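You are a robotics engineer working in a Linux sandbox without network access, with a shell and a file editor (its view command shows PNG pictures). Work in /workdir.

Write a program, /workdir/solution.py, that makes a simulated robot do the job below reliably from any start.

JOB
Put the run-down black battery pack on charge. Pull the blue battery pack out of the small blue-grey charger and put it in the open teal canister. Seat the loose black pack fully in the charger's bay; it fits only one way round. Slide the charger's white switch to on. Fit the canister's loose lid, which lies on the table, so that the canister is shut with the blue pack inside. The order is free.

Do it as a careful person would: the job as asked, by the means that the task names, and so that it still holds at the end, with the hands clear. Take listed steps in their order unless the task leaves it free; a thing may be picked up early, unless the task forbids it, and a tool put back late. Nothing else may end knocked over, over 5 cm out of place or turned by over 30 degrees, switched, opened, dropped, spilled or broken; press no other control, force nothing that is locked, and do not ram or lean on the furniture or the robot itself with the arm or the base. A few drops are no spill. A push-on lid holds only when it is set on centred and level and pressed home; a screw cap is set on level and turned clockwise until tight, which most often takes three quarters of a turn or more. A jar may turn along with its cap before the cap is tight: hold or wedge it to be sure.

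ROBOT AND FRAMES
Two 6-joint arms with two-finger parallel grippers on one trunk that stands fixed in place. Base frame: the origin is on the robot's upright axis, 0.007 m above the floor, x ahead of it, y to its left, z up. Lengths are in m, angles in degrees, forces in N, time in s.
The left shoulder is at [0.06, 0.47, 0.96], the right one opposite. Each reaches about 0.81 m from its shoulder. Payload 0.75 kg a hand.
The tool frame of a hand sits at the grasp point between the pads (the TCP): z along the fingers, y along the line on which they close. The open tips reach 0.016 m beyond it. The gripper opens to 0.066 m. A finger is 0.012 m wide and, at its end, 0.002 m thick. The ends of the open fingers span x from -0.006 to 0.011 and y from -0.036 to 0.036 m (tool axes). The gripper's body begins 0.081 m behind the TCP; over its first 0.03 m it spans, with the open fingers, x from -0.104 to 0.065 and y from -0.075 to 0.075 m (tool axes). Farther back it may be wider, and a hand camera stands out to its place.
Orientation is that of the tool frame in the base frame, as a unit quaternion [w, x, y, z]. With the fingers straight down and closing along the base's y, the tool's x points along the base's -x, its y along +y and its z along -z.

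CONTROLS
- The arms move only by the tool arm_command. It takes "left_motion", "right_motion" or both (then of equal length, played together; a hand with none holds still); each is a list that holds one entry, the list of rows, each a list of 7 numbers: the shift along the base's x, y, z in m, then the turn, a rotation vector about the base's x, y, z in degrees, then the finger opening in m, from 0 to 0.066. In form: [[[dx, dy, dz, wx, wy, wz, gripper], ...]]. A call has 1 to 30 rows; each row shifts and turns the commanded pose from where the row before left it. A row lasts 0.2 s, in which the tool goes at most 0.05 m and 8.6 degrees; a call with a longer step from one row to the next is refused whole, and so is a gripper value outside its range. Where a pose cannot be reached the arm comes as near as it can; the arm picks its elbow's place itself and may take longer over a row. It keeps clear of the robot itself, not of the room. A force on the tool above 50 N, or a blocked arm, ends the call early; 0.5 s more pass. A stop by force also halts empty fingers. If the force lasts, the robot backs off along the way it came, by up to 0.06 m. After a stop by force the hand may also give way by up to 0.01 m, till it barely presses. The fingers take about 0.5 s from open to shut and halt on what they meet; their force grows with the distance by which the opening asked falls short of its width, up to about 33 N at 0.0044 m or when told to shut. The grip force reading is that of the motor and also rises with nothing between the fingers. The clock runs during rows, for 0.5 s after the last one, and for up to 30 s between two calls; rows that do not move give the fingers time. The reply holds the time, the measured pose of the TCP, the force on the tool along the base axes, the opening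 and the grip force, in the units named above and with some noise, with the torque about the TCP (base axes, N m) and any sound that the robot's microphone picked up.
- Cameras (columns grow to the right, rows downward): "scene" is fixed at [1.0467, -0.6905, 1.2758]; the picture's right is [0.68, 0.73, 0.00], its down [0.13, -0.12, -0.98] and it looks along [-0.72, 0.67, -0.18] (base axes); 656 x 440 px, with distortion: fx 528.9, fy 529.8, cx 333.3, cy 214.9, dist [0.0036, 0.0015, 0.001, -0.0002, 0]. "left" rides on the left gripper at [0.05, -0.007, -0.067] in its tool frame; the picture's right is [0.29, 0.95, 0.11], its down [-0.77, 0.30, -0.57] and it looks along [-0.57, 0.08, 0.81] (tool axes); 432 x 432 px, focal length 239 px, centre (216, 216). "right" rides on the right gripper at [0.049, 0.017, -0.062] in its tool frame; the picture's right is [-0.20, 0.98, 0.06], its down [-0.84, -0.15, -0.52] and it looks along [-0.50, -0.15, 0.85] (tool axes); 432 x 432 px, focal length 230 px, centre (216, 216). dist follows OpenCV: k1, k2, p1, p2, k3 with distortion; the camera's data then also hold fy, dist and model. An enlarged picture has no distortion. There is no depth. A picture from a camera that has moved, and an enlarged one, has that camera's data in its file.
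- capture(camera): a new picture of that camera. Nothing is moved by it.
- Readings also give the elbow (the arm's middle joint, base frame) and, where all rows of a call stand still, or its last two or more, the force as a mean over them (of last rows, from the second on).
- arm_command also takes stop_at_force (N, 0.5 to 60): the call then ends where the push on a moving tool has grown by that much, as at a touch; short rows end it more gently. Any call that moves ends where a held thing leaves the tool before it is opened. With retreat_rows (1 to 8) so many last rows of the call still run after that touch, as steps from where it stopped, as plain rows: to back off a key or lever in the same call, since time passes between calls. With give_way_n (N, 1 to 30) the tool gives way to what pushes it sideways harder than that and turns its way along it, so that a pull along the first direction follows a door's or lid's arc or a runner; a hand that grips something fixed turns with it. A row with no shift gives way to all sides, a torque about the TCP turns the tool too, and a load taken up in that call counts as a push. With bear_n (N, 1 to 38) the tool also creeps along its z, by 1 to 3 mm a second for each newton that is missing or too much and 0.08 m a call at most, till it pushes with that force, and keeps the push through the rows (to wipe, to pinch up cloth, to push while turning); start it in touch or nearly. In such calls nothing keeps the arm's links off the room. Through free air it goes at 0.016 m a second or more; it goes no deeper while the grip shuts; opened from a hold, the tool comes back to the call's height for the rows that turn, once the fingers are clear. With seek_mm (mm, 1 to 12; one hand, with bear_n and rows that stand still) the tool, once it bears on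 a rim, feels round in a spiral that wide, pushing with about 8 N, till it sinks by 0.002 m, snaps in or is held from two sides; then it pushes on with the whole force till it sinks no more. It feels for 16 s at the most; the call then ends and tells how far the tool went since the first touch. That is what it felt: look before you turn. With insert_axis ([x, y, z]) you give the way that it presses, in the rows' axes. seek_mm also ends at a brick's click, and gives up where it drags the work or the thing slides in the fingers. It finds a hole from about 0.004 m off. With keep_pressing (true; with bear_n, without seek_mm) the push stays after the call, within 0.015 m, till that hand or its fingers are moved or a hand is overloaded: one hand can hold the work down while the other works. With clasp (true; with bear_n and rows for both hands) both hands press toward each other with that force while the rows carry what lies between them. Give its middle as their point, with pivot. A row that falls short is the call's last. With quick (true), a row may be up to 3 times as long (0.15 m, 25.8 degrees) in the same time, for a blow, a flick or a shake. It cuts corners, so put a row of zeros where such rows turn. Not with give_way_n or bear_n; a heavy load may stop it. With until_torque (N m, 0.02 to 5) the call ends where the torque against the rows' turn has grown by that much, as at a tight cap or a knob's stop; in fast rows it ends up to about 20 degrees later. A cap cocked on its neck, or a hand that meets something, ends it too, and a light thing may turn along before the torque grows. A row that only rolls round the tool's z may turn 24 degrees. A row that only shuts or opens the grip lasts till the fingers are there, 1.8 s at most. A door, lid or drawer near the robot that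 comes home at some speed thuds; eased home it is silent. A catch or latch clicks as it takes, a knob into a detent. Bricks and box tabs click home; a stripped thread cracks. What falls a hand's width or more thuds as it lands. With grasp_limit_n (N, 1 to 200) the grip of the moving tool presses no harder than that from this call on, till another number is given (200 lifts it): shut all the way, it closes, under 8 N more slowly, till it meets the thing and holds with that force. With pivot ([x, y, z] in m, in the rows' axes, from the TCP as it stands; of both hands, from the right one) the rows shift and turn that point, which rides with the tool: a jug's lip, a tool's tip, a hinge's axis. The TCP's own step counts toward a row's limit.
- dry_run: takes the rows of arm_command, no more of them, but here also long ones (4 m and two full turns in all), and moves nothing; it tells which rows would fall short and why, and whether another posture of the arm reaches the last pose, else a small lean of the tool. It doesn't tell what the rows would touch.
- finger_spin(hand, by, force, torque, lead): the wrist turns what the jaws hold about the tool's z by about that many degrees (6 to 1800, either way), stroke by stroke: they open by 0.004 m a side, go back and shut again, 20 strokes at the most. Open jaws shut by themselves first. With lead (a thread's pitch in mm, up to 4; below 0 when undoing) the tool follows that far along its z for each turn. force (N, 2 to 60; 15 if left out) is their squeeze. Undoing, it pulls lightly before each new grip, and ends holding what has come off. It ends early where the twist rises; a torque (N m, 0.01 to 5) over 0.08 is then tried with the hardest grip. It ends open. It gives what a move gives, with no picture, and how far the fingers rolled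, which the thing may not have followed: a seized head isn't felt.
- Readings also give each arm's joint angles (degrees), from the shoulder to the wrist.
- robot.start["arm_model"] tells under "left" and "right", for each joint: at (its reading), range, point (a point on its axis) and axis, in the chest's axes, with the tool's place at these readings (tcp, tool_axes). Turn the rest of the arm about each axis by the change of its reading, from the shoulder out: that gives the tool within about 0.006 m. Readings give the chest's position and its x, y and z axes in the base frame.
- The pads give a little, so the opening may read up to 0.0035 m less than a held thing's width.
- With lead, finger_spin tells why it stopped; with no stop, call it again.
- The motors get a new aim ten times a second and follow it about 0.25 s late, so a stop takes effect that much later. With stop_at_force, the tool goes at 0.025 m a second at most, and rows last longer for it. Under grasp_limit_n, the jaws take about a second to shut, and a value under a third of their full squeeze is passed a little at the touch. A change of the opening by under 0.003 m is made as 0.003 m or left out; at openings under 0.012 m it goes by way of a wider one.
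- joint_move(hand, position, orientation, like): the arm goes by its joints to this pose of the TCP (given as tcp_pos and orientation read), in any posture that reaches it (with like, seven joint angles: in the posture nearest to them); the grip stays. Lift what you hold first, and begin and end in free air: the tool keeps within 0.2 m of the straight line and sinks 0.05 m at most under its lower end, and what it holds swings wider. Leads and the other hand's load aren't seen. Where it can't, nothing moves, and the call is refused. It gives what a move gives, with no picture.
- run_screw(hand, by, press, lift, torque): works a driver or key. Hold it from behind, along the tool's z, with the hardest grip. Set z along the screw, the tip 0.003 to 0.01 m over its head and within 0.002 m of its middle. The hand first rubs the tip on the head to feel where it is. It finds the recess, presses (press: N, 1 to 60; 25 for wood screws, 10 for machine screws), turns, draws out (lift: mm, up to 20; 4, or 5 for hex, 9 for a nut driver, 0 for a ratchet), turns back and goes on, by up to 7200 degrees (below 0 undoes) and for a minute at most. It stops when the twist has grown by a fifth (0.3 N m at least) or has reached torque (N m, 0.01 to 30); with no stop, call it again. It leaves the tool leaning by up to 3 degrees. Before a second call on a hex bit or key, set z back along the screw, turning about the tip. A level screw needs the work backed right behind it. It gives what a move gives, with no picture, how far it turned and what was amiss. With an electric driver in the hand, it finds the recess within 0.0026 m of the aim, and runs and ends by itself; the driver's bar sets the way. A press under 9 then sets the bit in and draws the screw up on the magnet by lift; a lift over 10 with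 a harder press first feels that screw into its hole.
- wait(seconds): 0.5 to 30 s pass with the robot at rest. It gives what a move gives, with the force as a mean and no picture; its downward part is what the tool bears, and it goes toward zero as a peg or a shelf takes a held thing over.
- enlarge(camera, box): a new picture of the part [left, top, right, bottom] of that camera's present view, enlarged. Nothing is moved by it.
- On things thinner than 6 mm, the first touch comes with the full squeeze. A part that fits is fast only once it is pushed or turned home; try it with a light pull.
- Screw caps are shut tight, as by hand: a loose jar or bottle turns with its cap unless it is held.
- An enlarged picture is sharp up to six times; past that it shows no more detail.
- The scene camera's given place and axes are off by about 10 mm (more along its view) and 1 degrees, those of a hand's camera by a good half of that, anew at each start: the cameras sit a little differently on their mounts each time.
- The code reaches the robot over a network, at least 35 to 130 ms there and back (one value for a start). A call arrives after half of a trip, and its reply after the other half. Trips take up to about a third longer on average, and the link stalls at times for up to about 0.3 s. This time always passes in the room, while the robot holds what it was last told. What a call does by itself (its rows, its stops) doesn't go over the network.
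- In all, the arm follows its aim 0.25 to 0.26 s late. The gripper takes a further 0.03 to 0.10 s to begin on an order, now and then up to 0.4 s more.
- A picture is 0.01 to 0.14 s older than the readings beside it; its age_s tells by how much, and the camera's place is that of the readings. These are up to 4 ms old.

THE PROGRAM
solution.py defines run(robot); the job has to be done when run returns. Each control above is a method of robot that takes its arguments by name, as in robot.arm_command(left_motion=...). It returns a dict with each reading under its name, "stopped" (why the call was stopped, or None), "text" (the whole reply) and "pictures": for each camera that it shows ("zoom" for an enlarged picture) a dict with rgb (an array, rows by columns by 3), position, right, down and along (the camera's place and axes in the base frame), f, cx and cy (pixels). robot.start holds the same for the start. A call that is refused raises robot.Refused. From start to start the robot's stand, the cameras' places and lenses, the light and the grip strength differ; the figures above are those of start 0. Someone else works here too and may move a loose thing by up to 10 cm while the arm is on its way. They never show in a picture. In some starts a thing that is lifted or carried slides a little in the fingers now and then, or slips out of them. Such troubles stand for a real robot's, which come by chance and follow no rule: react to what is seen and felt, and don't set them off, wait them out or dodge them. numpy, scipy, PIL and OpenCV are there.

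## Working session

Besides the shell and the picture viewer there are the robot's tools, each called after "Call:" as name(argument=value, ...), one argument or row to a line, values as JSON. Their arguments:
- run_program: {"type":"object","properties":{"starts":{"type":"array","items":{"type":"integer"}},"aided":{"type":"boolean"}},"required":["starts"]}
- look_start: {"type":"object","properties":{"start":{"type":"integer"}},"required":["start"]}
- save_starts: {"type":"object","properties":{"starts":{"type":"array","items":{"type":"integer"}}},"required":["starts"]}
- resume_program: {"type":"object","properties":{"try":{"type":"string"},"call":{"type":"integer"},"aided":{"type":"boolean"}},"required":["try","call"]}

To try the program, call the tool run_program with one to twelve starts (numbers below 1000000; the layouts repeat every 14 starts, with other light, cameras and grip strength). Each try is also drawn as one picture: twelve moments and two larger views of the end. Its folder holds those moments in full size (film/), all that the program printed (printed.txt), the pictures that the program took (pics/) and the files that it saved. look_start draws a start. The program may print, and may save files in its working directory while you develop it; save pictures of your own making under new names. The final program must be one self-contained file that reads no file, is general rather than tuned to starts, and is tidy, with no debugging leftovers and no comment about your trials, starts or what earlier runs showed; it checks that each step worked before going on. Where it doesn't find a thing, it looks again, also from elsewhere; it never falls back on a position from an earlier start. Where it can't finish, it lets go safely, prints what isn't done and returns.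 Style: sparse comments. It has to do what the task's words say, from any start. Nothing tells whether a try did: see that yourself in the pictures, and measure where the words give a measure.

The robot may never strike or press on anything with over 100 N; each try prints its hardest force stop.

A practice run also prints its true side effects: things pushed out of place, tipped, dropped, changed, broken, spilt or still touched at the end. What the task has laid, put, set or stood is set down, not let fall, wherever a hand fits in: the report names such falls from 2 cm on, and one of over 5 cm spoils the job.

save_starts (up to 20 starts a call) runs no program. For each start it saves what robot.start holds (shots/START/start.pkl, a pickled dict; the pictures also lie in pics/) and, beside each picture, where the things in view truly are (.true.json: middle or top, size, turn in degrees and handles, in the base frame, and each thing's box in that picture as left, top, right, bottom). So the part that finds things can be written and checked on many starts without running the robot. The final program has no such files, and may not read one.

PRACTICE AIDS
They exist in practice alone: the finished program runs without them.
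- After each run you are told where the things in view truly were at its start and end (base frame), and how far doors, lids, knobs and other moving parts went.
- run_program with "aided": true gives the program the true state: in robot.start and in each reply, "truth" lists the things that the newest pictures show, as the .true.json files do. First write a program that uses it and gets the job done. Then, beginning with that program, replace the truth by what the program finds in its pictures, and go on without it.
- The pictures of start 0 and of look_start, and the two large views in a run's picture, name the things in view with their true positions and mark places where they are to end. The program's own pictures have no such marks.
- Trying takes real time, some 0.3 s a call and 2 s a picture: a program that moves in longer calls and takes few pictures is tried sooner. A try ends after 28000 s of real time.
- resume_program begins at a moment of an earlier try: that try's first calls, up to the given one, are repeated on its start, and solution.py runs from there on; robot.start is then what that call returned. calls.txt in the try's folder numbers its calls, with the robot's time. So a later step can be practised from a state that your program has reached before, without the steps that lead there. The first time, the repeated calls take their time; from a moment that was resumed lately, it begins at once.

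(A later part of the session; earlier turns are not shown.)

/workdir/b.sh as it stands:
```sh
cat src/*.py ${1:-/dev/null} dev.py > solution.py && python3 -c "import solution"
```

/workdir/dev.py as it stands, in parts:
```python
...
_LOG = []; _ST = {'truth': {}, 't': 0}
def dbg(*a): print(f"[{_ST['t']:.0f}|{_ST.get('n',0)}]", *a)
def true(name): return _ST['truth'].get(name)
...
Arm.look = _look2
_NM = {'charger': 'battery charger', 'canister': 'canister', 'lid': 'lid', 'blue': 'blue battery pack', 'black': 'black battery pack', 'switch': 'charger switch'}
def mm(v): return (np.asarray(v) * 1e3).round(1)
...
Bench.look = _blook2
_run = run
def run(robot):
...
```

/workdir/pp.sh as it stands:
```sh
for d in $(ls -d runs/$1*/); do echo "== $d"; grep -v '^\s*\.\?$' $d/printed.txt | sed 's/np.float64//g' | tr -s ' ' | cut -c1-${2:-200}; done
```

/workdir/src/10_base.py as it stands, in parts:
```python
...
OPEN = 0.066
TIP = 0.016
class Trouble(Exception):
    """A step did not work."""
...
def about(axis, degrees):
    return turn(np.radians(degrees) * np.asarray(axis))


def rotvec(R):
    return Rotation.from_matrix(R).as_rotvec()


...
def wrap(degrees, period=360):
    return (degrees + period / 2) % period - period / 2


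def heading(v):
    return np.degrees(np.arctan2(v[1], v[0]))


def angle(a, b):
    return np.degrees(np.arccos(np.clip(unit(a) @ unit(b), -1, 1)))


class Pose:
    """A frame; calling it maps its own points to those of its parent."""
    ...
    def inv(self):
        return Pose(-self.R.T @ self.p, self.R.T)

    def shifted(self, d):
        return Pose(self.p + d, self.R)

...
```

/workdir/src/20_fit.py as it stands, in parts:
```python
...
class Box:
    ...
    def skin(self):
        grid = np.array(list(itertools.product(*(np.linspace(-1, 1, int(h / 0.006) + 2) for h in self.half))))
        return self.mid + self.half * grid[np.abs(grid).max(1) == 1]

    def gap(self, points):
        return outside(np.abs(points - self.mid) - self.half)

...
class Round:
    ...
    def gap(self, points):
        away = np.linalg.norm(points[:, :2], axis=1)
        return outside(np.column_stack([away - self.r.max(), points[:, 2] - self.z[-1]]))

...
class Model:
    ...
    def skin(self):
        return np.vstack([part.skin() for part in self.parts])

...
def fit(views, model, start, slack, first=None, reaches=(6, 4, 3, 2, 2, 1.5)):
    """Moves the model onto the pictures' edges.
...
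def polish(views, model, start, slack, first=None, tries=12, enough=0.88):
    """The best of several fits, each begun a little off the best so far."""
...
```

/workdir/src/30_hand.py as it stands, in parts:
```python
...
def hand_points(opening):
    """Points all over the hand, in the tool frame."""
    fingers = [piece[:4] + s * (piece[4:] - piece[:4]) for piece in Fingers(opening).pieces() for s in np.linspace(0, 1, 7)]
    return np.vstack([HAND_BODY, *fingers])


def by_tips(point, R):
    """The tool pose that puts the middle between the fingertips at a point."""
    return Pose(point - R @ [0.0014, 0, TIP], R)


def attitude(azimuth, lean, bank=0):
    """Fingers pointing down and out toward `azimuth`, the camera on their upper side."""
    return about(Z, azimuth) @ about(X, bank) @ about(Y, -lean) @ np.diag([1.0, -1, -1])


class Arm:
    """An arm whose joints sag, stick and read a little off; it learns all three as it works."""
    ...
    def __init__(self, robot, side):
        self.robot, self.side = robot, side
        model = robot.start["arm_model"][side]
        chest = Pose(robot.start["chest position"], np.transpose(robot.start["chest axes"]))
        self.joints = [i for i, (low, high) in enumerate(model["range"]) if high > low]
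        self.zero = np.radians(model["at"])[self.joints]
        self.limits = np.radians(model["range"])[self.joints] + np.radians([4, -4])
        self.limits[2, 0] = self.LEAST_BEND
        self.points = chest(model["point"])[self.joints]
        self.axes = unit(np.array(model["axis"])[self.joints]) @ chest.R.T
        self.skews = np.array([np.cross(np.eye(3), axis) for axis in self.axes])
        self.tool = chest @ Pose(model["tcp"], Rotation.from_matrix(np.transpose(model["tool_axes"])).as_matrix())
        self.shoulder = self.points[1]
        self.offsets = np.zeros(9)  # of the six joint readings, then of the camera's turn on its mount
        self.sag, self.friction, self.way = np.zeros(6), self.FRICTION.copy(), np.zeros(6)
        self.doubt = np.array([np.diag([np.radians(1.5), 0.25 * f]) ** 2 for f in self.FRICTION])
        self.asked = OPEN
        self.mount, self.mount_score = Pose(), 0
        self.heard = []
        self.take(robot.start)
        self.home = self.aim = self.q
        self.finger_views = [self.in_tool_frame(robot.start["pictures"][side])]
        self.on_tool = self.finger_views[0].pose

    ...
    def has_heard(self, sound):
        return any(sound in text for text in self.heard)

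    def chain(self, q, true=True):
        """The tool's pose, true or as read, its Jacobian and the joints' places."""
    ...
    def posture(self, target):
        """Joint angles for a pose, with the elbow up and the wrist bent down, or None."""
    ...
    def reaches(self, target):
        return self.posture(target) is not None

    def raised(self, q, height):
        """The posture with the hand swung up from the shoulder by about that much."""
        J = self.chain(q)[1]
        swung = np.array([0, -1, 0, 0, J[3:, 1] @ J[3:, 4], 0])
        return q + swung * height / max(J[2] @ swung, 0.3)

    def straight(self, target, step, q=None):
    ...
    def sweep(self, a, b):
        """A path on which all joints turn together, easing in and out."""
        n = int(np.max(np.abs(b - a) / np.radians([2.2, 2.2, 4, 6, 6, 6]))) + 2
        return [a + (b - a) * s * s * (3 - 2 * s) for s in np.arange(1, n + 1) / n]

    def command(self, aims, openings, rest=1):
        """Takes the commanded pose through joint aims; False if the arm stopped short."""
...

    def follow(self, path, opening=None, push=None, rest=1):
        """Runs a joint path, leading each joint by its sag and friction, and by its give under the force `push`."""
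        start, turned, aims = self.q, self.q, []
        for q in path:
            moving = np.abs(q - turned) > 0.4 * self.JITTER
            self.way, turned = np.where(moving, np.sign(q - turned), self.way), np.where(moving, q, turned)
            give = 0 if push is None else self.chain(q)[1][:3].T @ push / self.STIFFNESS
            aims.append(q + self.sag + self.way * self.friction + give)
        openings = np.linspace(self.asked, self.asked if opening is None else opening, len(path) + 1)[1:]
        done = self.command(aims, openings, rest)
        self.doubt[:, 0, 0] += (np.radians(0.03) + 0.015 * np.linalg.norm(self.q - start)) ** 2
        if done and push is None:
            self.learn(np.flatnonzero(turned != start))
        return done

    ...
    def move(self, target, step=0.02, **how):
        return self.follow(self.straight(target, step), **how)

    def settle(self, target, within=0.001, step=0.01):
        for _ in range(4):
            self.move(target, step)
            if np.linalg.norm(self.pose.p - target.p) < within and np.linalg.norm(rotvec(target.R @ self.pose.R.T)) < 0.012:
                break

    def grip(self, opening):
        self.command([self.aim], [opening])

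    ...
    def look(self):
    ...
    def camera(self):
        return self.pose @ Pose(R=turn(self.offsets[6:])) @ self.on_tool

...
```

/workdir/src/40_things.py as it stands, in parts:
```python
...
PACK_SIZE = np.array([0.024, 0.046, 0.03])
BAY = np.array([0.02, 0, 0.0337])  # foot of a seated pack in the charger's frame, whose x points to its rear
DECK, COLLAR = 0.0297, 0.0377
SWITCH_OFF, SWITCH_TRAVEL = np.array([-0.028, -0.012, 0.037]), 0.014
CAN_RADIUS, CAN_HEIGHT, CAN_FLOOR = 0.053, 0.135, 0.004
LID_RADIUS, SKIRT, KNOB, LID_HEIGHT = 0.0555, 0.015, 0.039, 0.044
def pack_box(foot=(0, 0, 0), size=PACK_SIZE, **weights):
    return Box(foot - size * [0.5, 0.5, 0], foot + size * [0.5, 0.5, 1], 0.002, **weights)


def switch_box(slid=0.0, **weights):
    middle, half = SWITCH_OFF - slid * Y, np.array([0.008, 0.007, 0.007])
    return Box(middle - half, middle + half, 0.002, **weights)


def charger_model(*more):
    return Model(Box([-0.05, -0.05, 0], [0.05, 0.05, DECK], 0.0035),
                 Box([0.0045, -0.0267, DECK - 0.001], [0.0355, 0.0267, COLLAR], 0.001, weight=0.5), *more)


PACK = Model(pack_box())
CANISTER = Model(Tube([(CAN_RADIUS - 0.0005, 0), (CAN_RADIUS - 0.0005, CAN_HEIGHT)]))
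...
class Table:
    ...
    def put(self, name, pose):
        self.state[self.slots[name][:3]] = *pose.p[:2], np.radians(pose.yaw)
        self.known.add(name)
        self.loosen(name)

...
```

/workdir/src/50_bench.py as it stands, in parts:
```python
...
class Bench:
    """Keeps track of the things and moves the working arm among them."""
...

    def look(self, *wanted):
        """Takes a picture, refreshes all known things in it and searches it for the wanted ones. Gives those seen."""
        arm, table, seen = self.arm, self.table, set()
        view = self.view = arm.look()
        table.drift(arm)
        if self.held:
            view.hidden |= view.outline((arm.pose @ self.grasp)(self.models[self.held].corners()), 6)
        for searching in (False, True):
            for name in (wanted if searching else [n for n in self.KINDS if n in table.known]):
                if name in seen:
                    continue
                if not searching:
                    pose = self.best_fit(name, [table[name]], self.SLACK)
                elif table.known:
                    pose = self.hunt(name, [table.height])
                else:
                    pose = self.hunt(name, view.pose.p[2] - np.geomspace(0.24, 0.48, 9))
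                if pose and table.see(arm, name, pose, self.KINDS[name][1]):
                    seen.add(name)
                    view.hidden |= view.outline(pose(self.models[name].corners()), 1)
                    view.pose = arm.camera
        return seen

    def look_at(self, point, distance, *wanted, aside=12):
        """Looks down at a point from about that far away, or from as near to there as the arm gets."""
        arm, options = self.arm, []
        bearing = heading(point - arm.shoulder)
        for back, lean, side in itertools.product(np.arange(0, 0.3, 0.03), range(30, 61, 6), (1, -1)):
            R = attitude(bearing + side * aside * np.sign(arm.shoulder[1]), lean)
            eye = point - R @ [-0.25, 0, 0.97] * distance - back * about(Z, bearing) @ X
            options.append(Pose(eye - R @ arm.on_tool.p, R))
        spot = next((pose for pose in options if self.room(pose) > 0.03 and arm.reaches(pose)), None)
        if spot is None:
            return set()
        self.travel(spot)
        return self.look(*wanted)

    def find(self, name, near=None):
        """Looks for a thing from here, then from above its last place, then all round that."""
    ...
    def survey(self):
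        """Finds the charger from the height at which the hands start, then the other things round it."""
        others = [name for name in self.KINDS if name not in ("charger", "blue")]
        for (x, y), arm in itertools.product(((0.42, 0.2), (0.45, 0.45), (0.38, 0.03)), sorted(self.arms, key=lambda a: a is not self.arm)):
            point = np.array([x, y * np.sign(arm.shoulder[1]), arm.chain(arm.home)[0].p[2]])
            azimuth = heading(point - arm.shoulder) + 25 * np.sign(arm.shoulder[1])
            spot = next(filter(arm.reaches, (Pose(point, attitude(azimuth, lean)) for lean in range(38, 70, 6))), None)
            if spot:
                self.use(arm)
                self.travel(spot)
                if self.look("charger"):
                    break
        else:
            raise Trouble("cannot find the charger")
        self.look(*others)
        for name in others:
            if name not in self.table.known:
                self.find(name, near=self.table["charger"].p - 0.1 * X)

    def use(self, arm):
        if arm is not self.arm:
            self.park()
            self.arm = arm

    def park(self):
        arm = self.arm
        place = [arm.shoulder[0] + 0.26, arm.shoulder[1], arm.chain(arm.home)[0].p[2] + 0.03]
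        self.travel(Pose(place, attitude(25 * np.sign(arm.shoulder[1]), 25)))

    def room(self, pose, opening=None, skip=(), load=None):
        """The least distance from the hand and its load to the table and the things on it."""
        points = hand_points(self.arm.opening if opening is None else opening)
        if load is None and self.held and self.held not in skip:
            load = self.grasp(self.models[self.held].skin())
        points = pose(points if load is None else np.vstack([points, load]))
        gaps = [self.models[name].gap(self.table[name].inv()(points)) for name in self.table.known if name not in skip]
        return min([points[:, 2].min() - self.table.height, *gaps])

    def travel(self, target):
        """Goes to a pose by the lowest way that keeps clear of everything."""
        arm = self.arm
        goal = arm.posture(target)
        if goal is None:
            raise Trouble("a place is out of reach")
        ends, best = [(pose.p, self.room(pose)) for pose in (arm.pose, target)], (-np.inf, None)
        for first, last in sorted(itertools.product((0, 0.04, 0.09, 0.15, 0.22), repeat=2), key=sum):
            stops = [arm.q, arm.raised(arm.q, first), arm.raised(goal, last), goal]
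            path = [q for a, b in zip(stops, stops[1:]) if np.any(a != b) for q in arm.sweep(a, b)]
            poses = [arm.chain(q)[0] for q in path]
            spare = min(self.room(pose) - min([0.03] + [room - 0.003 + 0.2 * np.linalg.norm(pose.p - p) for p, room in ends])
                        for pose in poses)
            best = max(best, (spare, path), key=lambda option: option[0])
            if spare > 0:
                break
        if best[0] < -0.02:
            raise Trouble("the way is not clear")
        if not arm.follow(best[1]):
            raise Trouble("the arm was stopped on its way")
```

```bash
cd /workdir && ./pp.sh 014
```

```text
== runs/014_start8/
[10|3] look#0 charger : charg 0.86/3[7 4 0]
[10|4] look#1 canister,lid,black : charg 0.84/1[9 4 2] lid 0.97/1[8 3 3] black 0.88/0[8 6 5]
[10|5] look#2 canister : charg 0.84/1[9 4 6] lid 0.97/0[9 3 5] black 0.88/0[9 7 6]
[18|7] look#3 canister : charg 0.88/3[6 9 6] black 0.85/6[10 10 6]
[22|9] look#4 canister : charg 0.83/2[10 11 6] black 0.93/6[12 9 5]
[26|11] look#5 canister : charg 0.88/5[10 14 6] black 0.78/4[14 10 6] canis 0.97/0[7 9 6]
[30|13] look#6 : black 0.94/2[16 10 5]
[33|15] look#7 : charg 0.85/2[14 13 4] black 0.72/5[17 9 4]
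[41|18] look#8 : canis 0.89/1[11 9 4]
[50|21] look#9 : canis 0.93/5[12 11 3] charg 0.87/3[16 14 2] lid 0.89/2[12 16 2]
[50|21] [ 0.1 0.7 -1.5 -3.8 -1.3 0.9 -0.4 0. -0. ] [-0.011 0. -0.008 0. 0.002]
[62|27] 0 [-0.5 -0.5 0. ] [ 0.2 0.1 -0.1 -0.4 0.4 0.5] [ 2.1 -3.3 5.4]
[62|28] 5 [-0.6 -0.3 -0.3] [ 0.2 0. 0.1 -0.4 0.1 0.3] [ 12.6 -12.6 3.4]
[64|29] 10 [-0.7 -0.2 -0.1] [ 0. -0.1 0.1 0.2 -0.1 -0.4] [ 5.3 -3.2 3. ]
[65|30] 15 [-0.6 0.3 0.3] [-0. -0.2 0.1 0.3 -0.1 -0.8] [ 2.3 0. 17.5]
[66|31] 20 [-0.5 0.5 0.4] [-0. -0.1 0. 0.5 0.1 -1. ] [ 6.5 -4. 20.7]
[67|32] 25 [-0.5 0.7 0.5] [-0.1 -0.2 0. 0.5 0.1 -1.1] [ 14.8 -10.2 29.3]
[68|33] 30 [-0.5 0.8 0.6] [-0.1 -0.2 0. 0.5 0.1 -1.1] [10.9 -6.7 29.8]
[69|34] 35 [-0.5 1.1 0.7] [-0.1 -0.2 0.1 0.6 0.1 -1.1] [ 20.2 -12.4 35.7]
[70|35] 20 [-0.5 0.4 0.4] [-0.1 -0.2 0.1 0.6 -0. -1.1] [ 4.4 1.4 19.9]
[71|36] 10 [-0.7 -0.2 0.1] [-0. -0.1 -0. 0.5 0. -0.9] [-6.8 8.5 11.1]
[72|37] 0 [-0.5 -0.7 0. ] [ 0.1 0. -0.1 0.3 0.1 -0.2] [-10.5 10.2 1.4]
[82|44] 0 [0. 0.4 2.3] [-0. -0.1 -0.3 0. 0.6 -0.2] [ 14.9 -13.5 -0.7]
[83|45] 5 [-2.5 0.2 -1. ] [ 0. -0.1 0.2 0.6 0.3 0.1] [ 16. -13.7 3. ]
[84|46] 10 [-2.5 0.2 -0.8] [-0. -0.2 0.3 0.6 0.2 0.1] [-2.9 2.7 16.3]
[85|47] 15 [-2.4 0.4 -0.7] [-0. -0.1 0.1 0.6 0.3 0.1] [-3.9 4.3 20.6]
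[86|48] 20 [-2.4 0.7 -0.6] [-0.1 -0.2 0.2 0.9 0.3 -0.2] [10.7 -7.1 31.6]
[87|49] 25 [-2.7 1. -0.5] [-0.2 -0.3 0.2 1.1 0.2 -0.4] [ 4.2 -0.1 32.7]
[88|50] 30 [-2.6 1.1 -0.4] [-0.2 -0.3 0.2 1.1 0.3 -0.4] [ 8.3 -3.4 39.5]
[90|51] 35 [-2.6 1.5 -0.3] [-0.4 -0.4 0.3 1.6 0.1 -0.8] [ 7. -1.1 44.5]
[90|52] 20 [-2.6 0.7 -0.5] [-0.4 -0.3 0.1 1.7 0.2 -1.1] [-0.4 3.8 26.4]
[92|53] 10 [-2.7 -0.2 -0.9] [-0.2 -0.2 0.1 1.3 0.2 -0.8] [-6.6 8.7 14.1]
[92|54] 0 [-0.4 -0.2 -0.2] [ 0.1 0. 0. -0. 0.1 0. ] [-10.5 8.8 0.8]
[94|55] cpu 9.6 pics 10
== runs/014_start9/
[9|3] look#0 charger : charg 0.90/5[ 4 -6 0]
[9|4] look#1 canister,lid,black : charg 0.91/2[ 5 -8 0] canis 0.99/1[ 6 -8 3] lid 0.99/1[ 6 -11 2] black 0.96/1[ 1 -7 1]
[18|6] look#2 : black 0.90/3[ 8 0 -4]
[23|8] look#3 : charg 0.94/6[ 7 10 -1] lid 0.97/3[ 4 11 -2] black 0.84/4[ 6 6 -1]
[27|10] look#4 : canis 0.95/8[ 4 7 -3]
[45|14] look#5 : lid 0.97/11[ 4 9 -5]
[45|14] [-0.2 0.6 -0.4 3.7 -3.2 1.6 0.2 0.6 0.1] [0. 0.009 0.006 0. 0.014]
[66|21] 0 [ 0.8 1.5 -0.3] [-0. 0.2 -0.2 0.1 -0.3 -0. ] [-1.2 0.3 7.7]
[68|22] 5 [-1.3 0.3 -0.8] [ 0. -0.1 0.3 0.3 -0.3 -0.6] [14.4 11.5 0. ]
[68|23] 10 [-1.3 0.1 -0.4] [-0. -0.2 0.3 0.4 -0.2 -0.9] [ 3.9 -1.2 10.6]
[69|24] 15 [-1.3 -0.2 -0.3] [-0. -0.2 0.3 0.3 -0.2 -1. ] [ 7.8 2.2 16.7]
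[70|25] 20 [-1.2 -0.7 -0.1] [-0.1 -0.2 0.2 0.6 -0.1 -1.8] [10.8 4.5 20.9]
[71|26] 25 [-1.2 -1. -0. ] [-0.1 -0.3 0.3 0.6 -0.2 -1.8] [14.9 10.4 25.6]
[72|27] 30 [-1.1 -1.2 0.2] [-0.1 -0.3 0.3 0.6 -0.2 -1.9] [17. 9.1 29.6]
[73|28] 35 [-1.2 -1.5 0.1] [-0.1 -0.3 0.3 0.6 0. -1.8] [19.5 9.2 33.6]
[74|29] 20 [-1.4 -0.5 -0.2] [-0. -0.2 0.2 0.6 -0.1 -1.8] [13.6 4.8 21.5]
[75|30] 10 [-1.5 -0. -0.4] [-0. -0.2 0.3 0.6 -0.2 -1.5] [ 3.5 0.3 11.2]
[76|31] 0 [-1.2 0.6 -0.4] [ 0.1 -0.1 0.2 0.1 -0.2 -0. ] [-5. -5.1 2.2]
[84|37] 0 [ 0.2 0.4 -0. ] [ 0. -0.1 0.2 -0. -0.3 0.2] [1.9 1.8 5.6]
[85|38] 5 [ 0.4 0.4 -1.2] [-0.1 0.2 -0.2 0.2 -0. -0.4] [-10.2 -13.7 2.3]
[86|39] 10 [ 0. -0.3 -1.4] [-0.2 0.1 -0.1 0.4 -0. -0.7] [15. 9. 3.9]
[87|40] 15 [-0.6 -1.1 -0.9] [-0.3 -0.5 0.7 0.7 -0.8 -0.8] [22.2 12.7 10.9]
[88|41] 20 [-0.1 -1. -0.4] [-0.4 -0.4 0.4 0.8 -0.6 -0.9] [ 0.1 -6.3 22.8]
[89|42] 25 [-0.3 -1.4 -0.4] [-0.5 -0.4 0.3 1.2 -0.5 -1.6] [ 7.1 -0.9 30.6]
[90|43] 30 [-0. -1.7 -0.6] [-0.6 -0.3 0.2 1.2 -0.4 -1.8] [15.3 6.8 38.6]
[91|44] 35 [-0.1 -1.9 -0.6] [-0.6 -0.3 0.2 1.3 -0.4 -2.3] [17. 6.1 43.5]
[92|45] 20 [-0.1 -0.9 -0.6] [-0.5 -0.3 0.2 1.3 -0.4 -2.3] [ 7.9 -4.1 22. ]
[93|46] 10 [ 0.3 -0.5 -0.6] [-0.3 -0.2 0.2 0.7 -0.4 -0.7] [ 2.9 -4.4 11.2]
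[94|47] 0 [-2. 2.5 -0.7] [ 0.3 -0. 0.1 0.2 -0.2 0.2] [-10.1 -10.7 -0.7]
[95|48] cpu 6.2 pics 6
```

```bash
cd /workdir
python3 - <<'E'
s=open('src/50_bench.py').read()
s=s.replace('''        bearing = heading(point - arm.shoulder)
        for back, lean, side in itertools.product(np.arange(0, 0.3, 0.03), range(30, 61, 6), (1, -1)):
            R = attitude(bearing + side * aside * np.sign(arm.shoulder[1]), lean)
''','''        bearing = heading(point - arm.shoulder)
        for back, lean, more in itertools.product(np.arange(0, 0.3, 0.03), range(30, 61, 6), (0, 12)):
            R = attitude(bearing + (aside + more) * arm.inward, lean)
''')
s=s.replace('''heading(point - arm.shoulder) + 25 * np.sign(arm.shoulder[1])''','''heading(point - arm.shoulder) + 25 * arm.inward''').replace("y * np.sign(arm.shoulder[1])","y * arm.inward").replace("attitude(25 * np.sign(arm.shoulder[1]), 25)","attitude(25 * arm.inward, 25)").replace("arm.inward","arm.outward")
s=s.replace("return min([points[:, 2].min() - self.table.height, *gaps])","return min([2 * (points[:, 2].min() - self.table.height), *gaps])")
s=s.replace('''    def travel(self, target):''','''    def choose(self, options, opening=None, skip=(), rise=0.012):
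        """Of poses listed best first, the first in reach with ample room, or else the one with most; None if none."""
        most, choice = 0.0, None
        for pose in options:
            room = self.room(pose, opening, skip)
            if room > most + 0.002 and self.arm.reaches(pose.shifted(rise * Z)) and self.arm.reaches(pose):
                most, choice = room, pose
                if room > 0.014:
                    break
        return choice

    def above(self, pose, height):
        q = self.arm.posture(pose)
        if q is None:
            raise Trouble("a place is out of reach")
        straight_up = pose.shifted(height * Z)
        return straight_up if self.arm.reaches(straight_up) else self.arm.chain(self.arm.raised(q, height))[0]

    def approach(self, name, plan, height=0.045):
        """Hovers over the pose that `plan` gives for a thing, following the thing if it has been moved."""
        for attempt in range(6):
            target = plan()
            if target is None:
                raise Trouble(f"no room for the hand at the {name}")
            hover = self.above(target, height)
            if attempt and np.linalg.norm(hover.p - self.arm.pose.p) < 0.012 and abs(wrap(hover.yaw - self.arm.pose.yaw)) < 8:
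                return target
            self.travel(hover)
            self.find(name)
        raise Trouble(f"the {name} keeps moving")

    def travel(self, target):''')
open('src/50_bench.py','w').write(s)
s=open('src/30_hand.py').read()
s=s.replace("        self.shoulder = self.points[1]\n","        self.shoulder, self.outward = self.points[1], np.sign(self.points[1, 1])\n")
s=s.replace('''    def settle(self, target, within=0.001, step=0.01):
        for _ in range(4):
            self.move(target, step)
            if np.linalg.norm(self.pose.p - target.p) < within and np.linalg.norm(rotvec(target.R @ self.pose.R.T)) < 0.012:
                break
''','''    def settle(self, target, within=0.0015, tries=4):
        for _ in range(tries):
            self.move(target, 0.008)
            miss = (self.pose.p - target.p) * [1, 1, 0.6]
            if np.linalg.norm(miss) < within and np.linalg.norm(rotvec(target.R @ self.pose.R.T)) < 12 * within:
                break
''')
open('src/30_hand.py','w').write(s)
E
cat > main.py <<'E'
def rel():
    c,p=true('battery charger'),true('blue battery pack')
    return mm(np.subtract(c['centre'],C0[0])),c['yaw'],c.get('tilt'),'pack',mm(np.subtract(p['centre'],c['centre'])),p.get('tilt')
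C0=[]
def run(robot):
    b=Bench(robot);b.survey();b.use(min(b.arms,key=lambda a:np.linalg.norm(a.shoulder-b.table['charger'].p)));a=b.arm
    C0.append(true('battery charger')['centre'])
    toe=np.array([-.0036,0,TIP])
    def pose(lean,lift=None):
        C=b.table['charger'];R=C.R@attitude(0,lean)
        z=max(DECK,COLLAR-.0085/np.tan(np.radians(lean+17.8)))
        return Pose(C([BAY[0]+.024,0,z])-R@toe,R)
    least=next(l for l in range(10,60) if a.reaches(pose(l)));lean=int(np.clip(least+16,33,54));dbg('least',least,'lean',lean)
    T=b.approach('charger',lambda:pose(lean))
    a.settle(T.shifted(.012*Z));b.look();T=pose(lean);a.grip(.05);a.settle(T.shifted(.003*Z),.001)
    a.move(T,push=-10*Z);a.grip(.046);a.move(T,push=-25*Z);dbg('down',mm(a.pose.p-T.p),a.force,*rel());a.look()
    a.grip(0);dbg('grip',a.opening,*rel())
    for l in range(lean-2,max(least-6,8),-2):
        a.move(pose(l),push=-15*Z);dbg(l,round(angle(a.pose.R[:,2],-Z),1),mm(a.pose.p-pose(l).p),a.force[2],a.opening,*rel())
        if a.has_heard('pop'): break
    a.look()
    a.follow(a.sweep(a.q,a.raised(a.q,.012)));dbg('up',*rel());a.look()
E
./b.sh main.py
```

```text
(no output)
```

Call:
run_program(
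  starts=[15,14,3,5],
  aided=true,
)

```text
start 15: the program ran to its end; ended at 37 s after 21 calls; force stops 0; side effects: charger is still touched; spare battery is still touched; picture: runs/015_start15/film.png
truly, at the start (base frame, m): battery charger middle [0.59, -0.219, 0.911], turned -96.0 degrees; blue battery pack middle [0.61, -0.221, 0.941], turned -96.0 degrees; canister middle [0.468, -0.045, 0.96], turned -96.0 degrees; black battery pack middle [0.423, -0.259, 0.907], turned -95.0 degrees; charger bay top [0.61, -0.221, 0.926], turned -96.0 degrees; charger switch middle [0.56, -0.228, 0.929], slid to 0.0 (shut 0.0, open 0.014); wooden word sign middle [0.642, 0.509, 0.943], turned -109.0 degrees; battery charger cord middle [0.553, -0.43, 0.904]
truly, at the end (base frame, m): battery charger middle [0.583, -0.225, 0.916], turned -96.0 degrees; blue battery pack middle [0.603, -0.228, 0.947], turned -99.0 degrees; canister middle [0.468, -0.045, 0.96], turned -96.0 degrees; black battery pack middle [0.423, -0.259, 0.907], turned -95.0 degrees; charger bay top [0.603, -0.227, 0.931], turned -96.0 degrees; charger switch middle [0.554, -0.234, 0.935], slid to -0.0 (shut 0.0, open 0.014); lid middle [0.639, -0.028, 0.914], turned -87.0 degrees; battery charger cord middle [0.548, -0.435, 0.906]; bookend middle [0.834, -0.271, 0.97], turned -101.0 degrees; wooden word sign middle [0.642, 0.509, 0.943], turned -109.0 degrees; yellow flying pig middle [0.959, -0.001, 0.93], turned -136.0 degrees; pig spring middle [0.959, -0.002, 1.006], turned to -0.0 degrees (shut -25.0, open 25.0); yellow pig body middle [0.958, -0.003, 1.085], turned to 0.0 degrees (shut -22.0, open 22.0)
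truly, parts that move: charger switch slides from 0 (shut) to 14 (open) mm: 0 at the start, 0 to 0 on the way, -0 at the end; pig spring turns from -25 (shut) to 25 (open) degrees: -0 at the start, -0 to -0 on the way, -0 at the end; yellow pig body turns from -22 (shut) to 22 (open) degrees: 0 at the start, 0 to 0 on the way, 0 at the end
                                                                                                                                                                                                                                                                                                                                                                                                                                                                                                                                                                                                                                                                                                                                                                                                                                                                                                                                                                                                                                                                                                                                                                                                                                                                                                                                                                                                                                                                                                                                                                                                                                                                                                                                                                                                                                                                                                                                                                                                                                                                                                                                         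                                                                                                                                                                                                                                                                                                                                                                                                                                                         .

start 14: the program ran to its end; ended at 51 s after 29 calls; force stops 0; side effects: spare battery is still touched; picture: runs/015_start14/film.png
truly, at the start (base frame, m): battery charger middle [0.597, 0.165, 0.912], turned -95.0 degrees; blue battery pack middle [0.617, 0.164, 0.941], turned -95.0 degrees; canister middle [0.471, 0.337, 0.96], turned -95.0 degrees; black battery pack middle [0.389, 0.108, 0.908], turned -112.0 degrees; charger bay top [0.617, 0.164, 0.927], turned -95.0 degrees; charger switch middle [0.568, 0.156, 0.93], slid to 0.0 (shut 0.0, open 0.014)
truly, at the end (base frame, m): battery charger middle [0.594, 0.167, 0.912], turned -95.0 degrees; blue battery pack middle [0.614, 0.166, 0.944], turned -94.0 degrees; canister middle [0.471, 0.337, 0.96], turned -95.0 degrees; black battery pack middle [0.389, 0.108, 0.908], turned -112.0 degrees; charger bay top [0.613, 0.165, 0.927], turned -95.0 degrees; charger switch middle [0.565, 0.157, 0.93], slid to 0.0 (shut 0.0, open 0.014); pen pot middle [0.775, 0.274, 0.946], turned 83.0 degrees; lid middle [0.653, 0.352, 0.915], turned -110.0 degrees; succulent middle [0.734, -0.016, 0.948], turned 112.0 degrees; battery charger cord middle [0.564, -0.046, 0.905]; battery charger plug middle [0.619, -0.158, 0.933], turned -95.0 degrees
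truly, parts that move: charger switch slides from 0 (shut) to 14 (open) mm: 0 at the start, 0 to 0 on the way, 0 at the end
                                                                                                                                                                                                                                                                                                                                                                                                                                                                                                                                                                                                                                                                                                                                                                                                                                                                                                                                                                                                                                                                                                                                                                                                                                                                                                                                                                                                                                                                                                                                                                                                                                                                                                                                                                                                                                                                                                                                                                                                                                                                                                                                                                                                                                                                                                                                                                   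                                                                                                                                                                                                                               .

start 3: the program ran to its end; ended at 42 s after 25 calls; force stops 0; side effects: spare battery is still touched; picture: runs/015_start3/film.png
truly, at the start (base frame, m): battery charger middle [0.594, -0.115, 0.922], turned -86.0 degrees; blue battery pack middle [0.614, -0.114, 0.952], turned -86.0 degrees; canister middle [0.443, 0.035, 0.971], turned -86.0 degrees; black battery pack middle [0.414, -0.192, 0.918], turned -80.0 degrees; charger bay top [0.614, -0.114, 0.937], turned -86.0 degrees; charger switch middle [0.567, -0.129, 0.94], slid to 0.0 (shut 0.0, open 0.014); wooden word sign middle [0.485, 0.64, 0.947], turned -64.0 degrees; battery charger cord middle [0.596, -0.329, 0.915]; battery charger plug middle [0.667, -0.431, 0.943], turned -86.0 degrees
truly, at the end (base frame, m): battery charger middle [0.588, -0.118, 0.922], turned -86.0 degrees; blue battery pack middle [0.608, -0.119, 0.967], turned -89.0 degrees; canister middle [0.443, 0.035, 0.971], turned -86.0 degrees; black battery pack middle [0.414, -0.192, 0.918], turned -80.0 degrees; charger bay top [0.608, -0.117, 0.937], turned -86.0 degrees; charger switch middle [0.561, -0.132, 0.94], slid to 0.0 (shut 0.0, open 0.014); lid middle [0.614, 0.024, 0.925], turned -73.0 degrees; battery charger cord middle [0.593, -0.332, 0.915]; bookend middle [0.88, -0.17, 0.988], turned -159.0 degrees; battery charger plug middle [0.667, -0.431, 0.943], turned -86.0 degrees; wooden word sign middle [0.485, 0.64, 0.947], turned -64.0 degrees; yellow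 flying pig middle [0.883, 0.198, 0.943], turned -95.0 degrees; pig spring middle [0.883, 0.198, 1.023], turned to -0.0 degrees (shut -25.0, open 25.0); yellow pig body middle [0.883, 0.196, 1.106], turned to 0.0 degrees (shut -22.0, open 22.0)
truly, parts that move: charger switch slides from 0 (shut) to 14 (open) mm: 0 at the start, 0 to 0 on the way, 0 at the end; pig spring turns from -25 (shut) to 25 (open) degrees: -0 at the start, -0 to -0 on the way, -0 at the end; yellow pig body turns from -22 (shut) to 22 (open) degrees: 0 at the start, 0 to 0 on the way, 0 at the end
                                                                                                                                                                                                                                                                                                                                                                                                                                                                                                                                                                                                                                                                                                                                                                                                                                                                                                                                                                                                                                                                                                                                                                                                                                                                                                                                                                                                                                                                                                                                                                                                                                                                                                                                                                                                                                                                                     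                                                                                                                                                                                                                                                                                                                                                                                                                                                                                                                                                                                                                                                                                                             .

start 5: the program ran to its end; ended at 37 s after 20 calls; force stops 0; side effects: charger is still touched; spare battery is still touched; picture: runs/015_start5/film.png
truly, at the start (base frame, m): battery charger middle [0.611, 0.121, 0.916], turned -84.0 degrees; blue battery pack middle [0.631, 0.124, 0.945], turned -84.0 degrees; canister middle [0.454, 0.265, 0.964], turned -84.0 degrees; black battery pack middle [0.438, 0.0, 0.912], turned -71.0 degrees; charger bay top [0.631, 0.124, 0.931], turned -84.0 degrees; charger switch middle [0.584, 0.106, 0.934], slid to 0.0 (shut 0.0, open 0.014); lid middle [0.599, 0.345, 0.919], turned -60.0 degrees
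truly, at the end (base frame, m): battery charger middle [0.608, 0.123, 0.917], turned -84.0 degrees; blue battery pack middle [0.629, 0.126, 0.948], turned -81.0 degrees; canister middle [0.454, 0.265, 0.964], turned -84.0 degrees; black battery pack middle [0.438, 0.0, 0.912], turned -71.0 degrees; charger bay top [0.628, 0.125, 0.932], turned -84.0 degrees; charger switch middle [0.582, 0.108, 0.935], slid to 0.0 (shut 0.0, open 0.014); pen pot middle [0.82, 0.106, 0.949], turned 116.0 degrees; lid middle [0.599, 0.345, 0.919], turned -60.0 degrees; battery charger cord middle [0.62, -0.091, 0.909]; cactus middle [0.777, -0.052, 0.976], turned -40.0 degrees; battery charger plug middle [0.696, -0.191, 0.937], turned -84.0 degrees
truly, parts that move: charger switch slides from 0 (shut) to 14 (open) mm: 0 at the start, 0 to 0 on the way, 0 at the end
                                                                                                                                                                                                                                                                                                                                                                                                                                                                                                                                                                                                                                                                                                                                                                                                                                                                                                                                                                                                                                                                                                                                                                                                                                                                                                                                                                                                                                                                                                                                                                                           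                                                                                                                                                                                                                                                                                                                                                                                                                                                                                                                                                                                                                                                                                                                                                                                                                                                                                                                                                                                                       .
```

```bash
cd /workdir && ./pp.sh 015 | grep -v look#
```

```text
== runs/015_start14/
[26|11] least 25 lean 41
[43|23] down [-2.8 4.1 0.7] [-5.3 7.9 20.3] [-3. 2. 0.] -95.0 0 pack [20. -2. 29.] 0
[48|25] grip 0.0428 [-4. 2. 0.] -95.0 0 pack [20. -2. 29.] 0
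[49|26] !! None ['heard: pop']
[49|26] 39 37.7 [-3.6 2.5 0.9] 16.2 0.0425 [-4. 2. 0.] -95.0 0 pack [21. -2. 30.] 3
[51|28] up [-3. 2. 0.] -95.0 0 pack [20. -1. 32.] 3
[51|29] cpu 7.7 pics 11
== runs/015_start15/
[10|4] least 16 lean 33
[28|15] down [-3.7 -2.7 -1.4] [24.1 9.9 28.3] [-2. -1. 0.] -97.0 0 pack [19. -2. 30.] 0
[34|17] grip 0.0472 [-4. -1. 0.] -97.0 0 pack [20. -2. 30.] 0
[36|18] !! None ['heard: pop']
[36|18] 31 29.0 [-5.3 -4.1 -1.2] 13.1 0.0457 [-4. -2. 0.] -96.0 0 pack [19. -3. 31.] 0
[37|20] up [-7. -6. 5.] -96.0 1 pack [20. -3. 31.] 1
[37|21] cpu 5.4 pics 7
== runs/015_start3/
[9|4] least 34 lean 50
[34|19] down [-2.1 -4.4 0.7] [ 4.6 -1.1 27.4] [-2. -1. 0.] -86.0 0 pack [20. 2. 30.] 0
[40|21] grip 0.0462 [-3. -1. 0.] -86.0 0 pack [20. 2. 30.] 0
[41|22] !! None ['heard: pop']
[41|22] 48 46.6 [-4.2 -4.5 0.6] 19.9 0.0427 [-5. -2. 0.] -86.0 0 pack [20. 1. 31.] 3
[42|24] up [-6. -3. 0.] -86.0 0 pack [20. -1. 45.] 2
[42|25] cpu 7.7 pics 8
== runs/015_start5/
[10|4] least 36 lean 52
[29|14] down [-1.9 1.5 -1.8] [ 9. -0.4 23.7] [-1. 1. 0.] -84.0 0 pack [20. 2. 29.] 0
[34|16] grip 0.0476 [-2. 1. 0.] -84.0 0 pack [20. 2. 29.] 0
[36|17] !! None ['heard: pop']
[36|17] 50 48.7 [-2.7 3.2 -1.3] 14.5 0.0462 [-2. 1. 0.] -84.0 0 pack [20. 3. 31.] 3
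[37|19] up [-3. 2. 1.] -84.0 1 pack [21. 3. 31.] 3
[37|20] cpu 5.7 pics 7
```

```bash
cd /workdir
python3 - <<'E'
s=open('src/30_hand.py').read()
a=s.index('    def follow(self');b=s.index('    def grip(self')
s=s[:a]+'''    def follow(self, path, opening=None, press=None):
        """Runs a joint path, leading each joint by its sag and friction.

        With `press` the hand is taken to be in touch, and bears down with that many newtons by the path's end.
        """
        start, turned, aims = self.q, self.q, []
        for q, force in zip(path, np.linspace(self.pressing, press or 0, len(path) + 1)[1:]):
            moving = np.abs(q - turned) > 0.4 * self.JITTER
            self.way, turned = np.where(moving, np.sign(q - turned), self.way), np.where(moving, q, turned)
            give = -force * self.chain(q)[1][2] / self.STIFFNESS
            aims.append(q + self.sag + self.way * self.friction + give)
        self.pressing = press or 0
        done = self.command(aims, np.linspace(self.asked, self.asked if opening is None else opening, len(path) + 1)[1:])
        self.doubt[:, 0, 0] += (np.radians(0.03) + 0.015 * np.linalg.norm(self.q - start)) ** 2
        if not done:
            raise Trouble("the arm was stopped")
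        if press is None:
            self.learn(np.flatnonzero(turned != start))

    def learn(self, joints):
        for j in joints:
            h, P = np.array([1, self.way[j]]), self.doubt[j]
            spread = h @ P @ h + self.JITTER[j] ** 2
            gain, most = P @ h / spread, 3 * np.sqrt(spread)
            change = gain * np.clip(self.aim[j] - self.q[j] - h @ [self.sag[j], self.friction[j]], -most, most)
            self.sag[j] += change[0]
            self.friction[j] = np.clip(self.friction[j] + change[1], 0, 2.5 * self.FRICTION[j])
            P -= np.outer(gain, h @ P)
            P[1, 1] += (0.025 * self.FRICTION[j]) ** 2

    def move(self, target, step=0.008, **how):
        self.follow(self.straight(target, step), **how)

    def settle(self, target, within=0.0015, tries=4):
        for attempt in range(tries):
            self.move(target)
            miss = np.linalg.norm((self.pose.p - target.p) * [1, 1, 0.6])
            if miss < within and np.linalg.norm(rotvec(target.R @ self.pose.R.T)) < 15 * within:
                break
            if attempt and miss > 0.008:
                raise Trouble("something is in the hand's way")

    def touch_down(self, height):
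        """Lowers the hand straight onto something that it meets with the tool at about that height."""
        self.move(self.pose.shifted((height - 0.003 - self.pose.p[2]) * Z), 0.003, press=0)

    def bear(self, force):
        self.follow([self.q] * (int(abs(force - self.pressing) / 5) + 1), press=force)

    def lift(self, height):
        if self.pressing:
            self.bear(0)
        target = self.pose.shifted(height * Z)
        path = self.straight(target, 0.004) if self.reaches(target) else self.sweep(self.q, self.raised(self.q, height))
        self.follow(path)

'''+s[b:]
s=s.replace("self.asked = OPEN\n","self.asked, self.pressing = OPEN, 0\n")
s=s.replace("                self.aim = self.q\n","                self.aim, self.pressing = self.q, 0\n")
open('src/30_hand.py','w').write(s)
s=open('src/50_bench.py').read()
s=s.replace('''        if not arm.follow(best[1]):
            raise Trouble("the arm was stopped on its way")
''','''        arm.follow(best[1])
''')
s=s.replace('''        if self.held:
            view.hidden |=''','''        if self.held:
            self.regard_load()
            view.hidden |=''')
s=s.replace('''    def look(self, *wanted):''','''    def regard_load(self):
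        """Measures how the held thing sits in the fingers."""
        view, model = copy.copy(self.view), self.models[self.held]
        view.pose = self.arm.pose.inv() @ view.pose
        slack = [0.005, 0.001, 0.005, 2, 8, 2]
        best = polish(view, model, self.grasp, slack, enough=0.8)
        if best.score < 0.7:
            starts = [self.grasp.shifted([dx, 0, dz]) for dx in np.arange(-3, 4) * 0.003 for dz in (-0.005, 0, 0.005)]
            first = max([best] + [fit(view, model, self.grasp, slack, start) for start in starts], key=lambda f: f.score)
            best = polish(view, model, self.grasp, slack, first)
        if best.score > 0.55:
            self.grasp = best

    def look(self, *wanted):''')
open('src/50_bench.py','w').write(s)
s=open('dev.py').read()
s=s.replace("_run = run","""_reg = Bench.regard_load
def _reg2(s):
    g = s.grasp; _reg(s); h = s.grasp; P = s.arm.pose @ h; c = s.arm.camera.inv() @ P
    _LOG[-1]['fits'].append((s.held, c.p, c.R, getattr(h, 'score', 0)))
    _ST['line'] += ' HELD ' + ('lost' if h is g else f"{h.score:.2f} d{mm(h.p - g.p)} r{np.degrees(rotvec(h.R @ g.R.T)).round(1)} tilt {P.tilt:.0f}/{(true(_NM[s.held]) or {}).get('tilt')}")
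Bench.regard_load = _reg2
def rel(a, b):
    a, b = true(_NM[a]), true(_NM[b])
    if not a or not b: return ''
    return f"{mm(about(Z, -b['yaw'] - 90) @ np.subtract(a['centre'], b['centre'])).round().astype(int)} yaw {wrap(a['yaw'] - b['yaw']):.0f} tilt {a.get('tilt')}/{b.get('tilt')} @{mm(b['centre']).astype(int)}"
_PAIR = dict(pull_blue=('blue', 'charger'), stow_blue=('blue', 'canister'), seat_black=('black', 'charger'), switch_on=('switch', 'charger'), shut_canister=('lid', 'canister'))
def _trace(cls, name):
    f = getattr(cls, name)
    def g(s, *a, **k):
        try: return f(s, *a, **k)
        finally:
            x = mm(s.pose.p - a[0].p) if isinstance(a[0], Pose) else mm(s.pose.p[2] - a[0]) if name == 'touch_down' else round(a[0], 4)
            dbg(' ', name, x, f"o{s.opening * 1e3:.1f} z{s.pose.p[2] * 1e3:.1f} L{angle(s.pose.R[:, 2], -Z):.0f} F{s.force[2]:.0f}", rel(*_ST['pair']) if 'pair' in _ST else '')
    setattr(cls, name, g)
for _n in ('settle', 'touch_down', 'bear', 'lift', 'grip'): _trace(Arm, _n)
def _step(name):
    f = getattr(Job, name)
    def g(s, *a):
        _ST['pair'] = _PAIR[name]; dbg('STEP', name)
        try: return f(s, *a)
        except Trouble as e: dbg('TROUBLE', e); raise
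    g.__name__ = name; setattr(Job, name, g)
if 'Job' in globals():
    for _n in _PAIR: _step(_n)
_run = run""")
open('dev.py','w').write(s)
E
cat > src/60_job.py <<'E'
# ---------------------------------------------------------------- the job

class Job(Bench):
    def nearest_arm(self, name):
        return min(self.arms, key=lambda arm: np.linalg.norm(arm.shoulder - self.table[name].p))

    def bearing(self, name):
        return heading(self.table[name].p - self.arm.shoulder)

    def hold(self, name, pose):
        self.held, self.grasp = name, self.arm.pose.inv() @ pose
        self.table.known.discard(name)

    def pick(self, name, plan, width, opening=OPEN):
        arm = self.arm
        target = self.approach(name, plan)
        arm.move(target.shifted(0.012 * Z), opening=opening)
        arm.settle(target)
        arm.grip(0)
        if not -0.006 < arm.opening - width < 0.003:
            raise Trouble(f"the fingers missed the {name}")
        self.hold(name, self.table[name])
        arm.lift(0.015)
        self.look()

    def let_go(self, opening=OPEN, height=0.04):
        self.arm.grip(opening)
        self.held = None
        self.arm.lift(height)
        if opening < OPEN:
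            self.arm.grip(OPEN)

    def set_down(self, target):
        arm = self.arm
        self.travel(self.above(target, 0.03))
        arm.settle(target.shifted(0.006 * Z), 0.003)
        arm.touch_down(target.p[2] - 0.002)
        self.table.put(self.held, arm.pose @ self.grasp)
        self.let_go()

    def over_collar(self, lean):
        """Fingers astride the pack in the bay, their lower edges on the rim of the bay behind it."""
        charger = self.table["charger"]
        toe = [BAY[0] + 0.024, 0, max(DECK, COLLAR - 0.0085 / np.tan(np.radians(lean + 17.8)))]
        R = charger.R @ attitude(0, lean)
        return Pose(charger(toe) - R @ [-0.0036, 0, TIP], R)

    def pull_blue(self):
        """The fingers hold the light charger down while they draw the pack, so that it does not come along."""
        self.use(self.nearest_arm("charger"))
        arm = self.arm

        def lean():
            return next((a + 8 for a in range(27, 47) if arm.reaches(self.over_collar(a))), 54)

        target = self.approach("charger", lambda: self.over_collar(lean()))
        arm.move(target.shifted(0.012 * Z), opening=0.06)
        arm.settle(target.shifted(0.004 * Z), 0.001)
        arm.grip(0.049)
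        arm.touch_down(target.p[2])
        arm.bear(25)
        arm.heard.clear()
        arm.grip(0)
        self.hold("blue", self.table["charger"] @ Pose(BAY))
        for force in (15, 12, 10, 8):
            pose = arm.pose
            arm.move(pose.turned(about(pose.R[:, 1], -2), pose([0, 0, TIP])), press=force)
            if arm.has_heard("pop"):
                break
        else:
            raise Trouble("the blue pack does not come out")
        self.models["charger"] = charger_model(switch_box())
        arm.lift(0.02)
        self.look("charger")

    def across(self, pack):
        """Grasps across the pack near one end, which leave the hand narrow enough for the canister."""
        for lean, way in itertools.product((8, 16, 24), (1, -1)):
            yield pack @ by_tips(np.array([0, 0.011 * way, PACK_SIZE[2] - 0.009]), attitude(90 * way, lean))

    def turn_blue(self):
        charger, bearing = self.table["charger"], self.bearing("charger")
        most, choice = 0, None
        for x, y, aside in itertools.product((-0.12, -0.15, -0.1, -0.18), (-0.02, 0, -0.04, 0.02, -0.06), (20, 35, 50, -20)):
            target = Pose(charger([x, y, 0]), about(Z, bearing + aside * self.arm.outward)) @ self.grasp.inv()
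            again = self.choose(self.across(target @ self.grasp), OPEN, skip=["blue"])
            if again and self.arm.reaches(target):
                room = min(self.room(target.shifted(0.01 * Z), OPEN), self.room(again, OPEN, skip=["blue"]))
                if room > most + 0.002:
                    most, choice = room, target
                if room > 0.018:
                    break
        if choice is None:
            raise Trouble("no room to put the blue pack down")
        self.set_down(choice)

    def way_in(self, azimuth):
        """Poses that lead the held pack down into the canister, as deep as the hand goes."""
        arm, canister, way = self.arm, self.table["canister"], []
        points = np.vstack([hand_points(0.027), self.grasp(PACK.skin())])
        top = CAN_HEIGHT + 0.02 + points[:, 2].max()
        lean = 44
        for height in np.arange(top, 0.04, -0.004):
            def pose(lean, out):
                return Pose(canister.p + about(Z, azimuth) @ [out, 0, height], attitude(azimuth, lean))

            def centred(lean):
                axis = (CAN_HEIGHT - height) * np.tan(np.radians(lean))
                options = [pose(lean, axis + more) for more in sorted(np.arange(-0.016, 0.017, 0.002), key=abs)]
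                return max(options, key=lambda p: min(CANISTER.gap(canister.inv()(p(points))), 0.02))

            while lean > 14 and arm.reaches(centred(lean - 2)):
                lean -= 2
            best = centred(lean)
            if not arm.reaches(best) or CANISTER.gap(canister.inv()(best(points))) < 0.0015:
                break
            way.append(best)
        return way

    def stow_blue(self):
        arm = self.arm
        self.turn_blue()
        self.pick("blue", lambda: self.choose(self.across(self.table["blue"]), OPEN, skip=["blue"]), PACK_SIZE[0], 0.045)
        side = np.sign(wrap(heading(arm.pose.R[:, 0]) - heading(arm.pose.p - arm.shoulder)))
        self.approach("canister", lambda: next(iter(self.way_in(self.bearing("canister") + 15 * side)), None), 0.015)
        way = self.way_in(self.bearing("canister") + 15 * side)
        arm.settle(way[0], 0.003)
        arm.follow([arm.posture(pose) for pose in way[1:-5:2]])
        arm.settle(way[-6], 0.001)
        arm.follow([arm.posture(pose) for pose in way[-5:]], press=0)
        arm.grip(0.028)
        self.held = None
        arm.follow([arm.posture(pose) for pose in way[:-6:-1] + way[-6::-2]], press=0)
        arm.grip(OPEN)
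        self.look("canister")

    def by_ends(self, pack, lean):
        return pack @ by_tips(np.array([0.005, 0, 0.013]), attitude(0, lean))

    def seat_black(self):
        self.use(self.nearest_arm("charger"))
        arm, table = self.arm, self.table
        lean = next((a for a in range(30, 50, 2) if arm.reaches(self.by_ends(table["charger"] @ Pose(BAY + 0.03 * Z), a))), 50)

        def grasps():
            turns = sorted((0, 180), key=lambda a: abs(wrap(table["black"].yaw + a - table["charger"].yaw)))
            return [self.by_ends(table["black"] @ Pose(R=about(Z, a)), lean) for a in turns]

        def seated():
            return table["charger"] @ Pose(BAY) @ self.grasp.inv()

        self.pick("black", lambda: self.choose(grasps(), OPEN, skip=["black"]), PACK_SIZE[1])
        self.approach("charger", seated, 0.03)
        arm.settle(seated().shifted(0.009 * Z))
        self.look("charger")
        arm.settle(seated().shifted(0.0065 * Z), 0.0008, 6)
        arm.heard.clear()
        arm.touch_down(seated().p[2])
        for force in (6, 14, 22, 30):
            arm.bear(force)
            if arm.has_heard("click"):
                break
        arm.bear(0)
        self.let_go()
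        self.models["charger"] = charger_model(pack_box(BAY), switch_box())
        self.look("charger")

    def switch_on(self):
        """One finger goes behind the switch and one against the charger's side, so that the charger stays put."""
        arm, table = self.arm, self.table

        def squeezes():
            for skew, lean in itertools.product((0, 6, 12, 18), range(30, 47, 4)):
                R = attitude(-skew * arm.outward, lean, 20)
                yield table["charger"] @ by_tips(np.array([SWITCH_OFF[0] + 0.001 - 0.0004 * skew * arm.outward, -0.0275, DECK]), R)

        target = self.approach("charger", lambda: self.choose(squeezes(), OPEN, skip=["charger"]))
        arm.move(target.shifted(0.02 * Z), opening=0.058)
        arm.settle(target)
        self.look()
        arm.move(target.shifted(table["charger"].R @ [0, -SWITCH_TRAVEL / 2, 0]), 0.002, opening=0.029, press=0)
        arm.grip(0.027)
        self.let_go(0.045)
        self.models["charger"] = charger_model(pack_box(BAY), switch_box(SWITCH_TRAVEL))
        self.look("charger")

    def knob_grasps(self):
        knob, bearing = self.table["lid"](KNOB * Z), self.bearing("lid")
        for lean, aside, side in itertools.product(range(30, 61, 3), (12, 8, 18, 25, 33, 42), (1, -1)):
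            R = attitude(bearing + aside * side * self.arm.outward, lean)
            yield by_tips(knob + 0.008 * R[:, 2], R)

    def shut_canister(self):
        self.use(self.nearest_arm("lid"))
        arm, table = self.arm, self.table
        self.pick("lid", lambda: self.choose(self.knob_grasps(), OPEN, skip=["lid"]), 0.0215, 0.04)

        def shut():
            side = np.sign(wrap(heading(arm.pose.R[:, 0]) - heading(arm.pose.p - arm.shoulder)))
            pose = Pose(table["canister"]((CAN_HEIGHT - 0.012) * Z)) @ self.grasp.inv()
            spin = about(Z, self.bearing("canister") + 15 * side - heading(pose.R[:, 0]))
            return pose.turned(spin, table["canister"].p)

        self.travel(self.above(shut(), 0.04))
        self.look()
        arm.settle(shut().shifted(0.017 * Z), 0.0008, 6)
        arm.heard.clear()
        arm.touch_down(shut().p[2])
        for force in (6, 14, 22, 30):
            arm.bear(force)
        arm.bear(0)
        self.let_go()
        self.look()


def run(robot):
    job = Job(robot)
    job.survey()
    for step in (job.pull_blue, job.stow_blue, job.seat_black, job.switch_on, job.shut_canister):
        step()
E
./b.sh
```

```text
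(no output)
```

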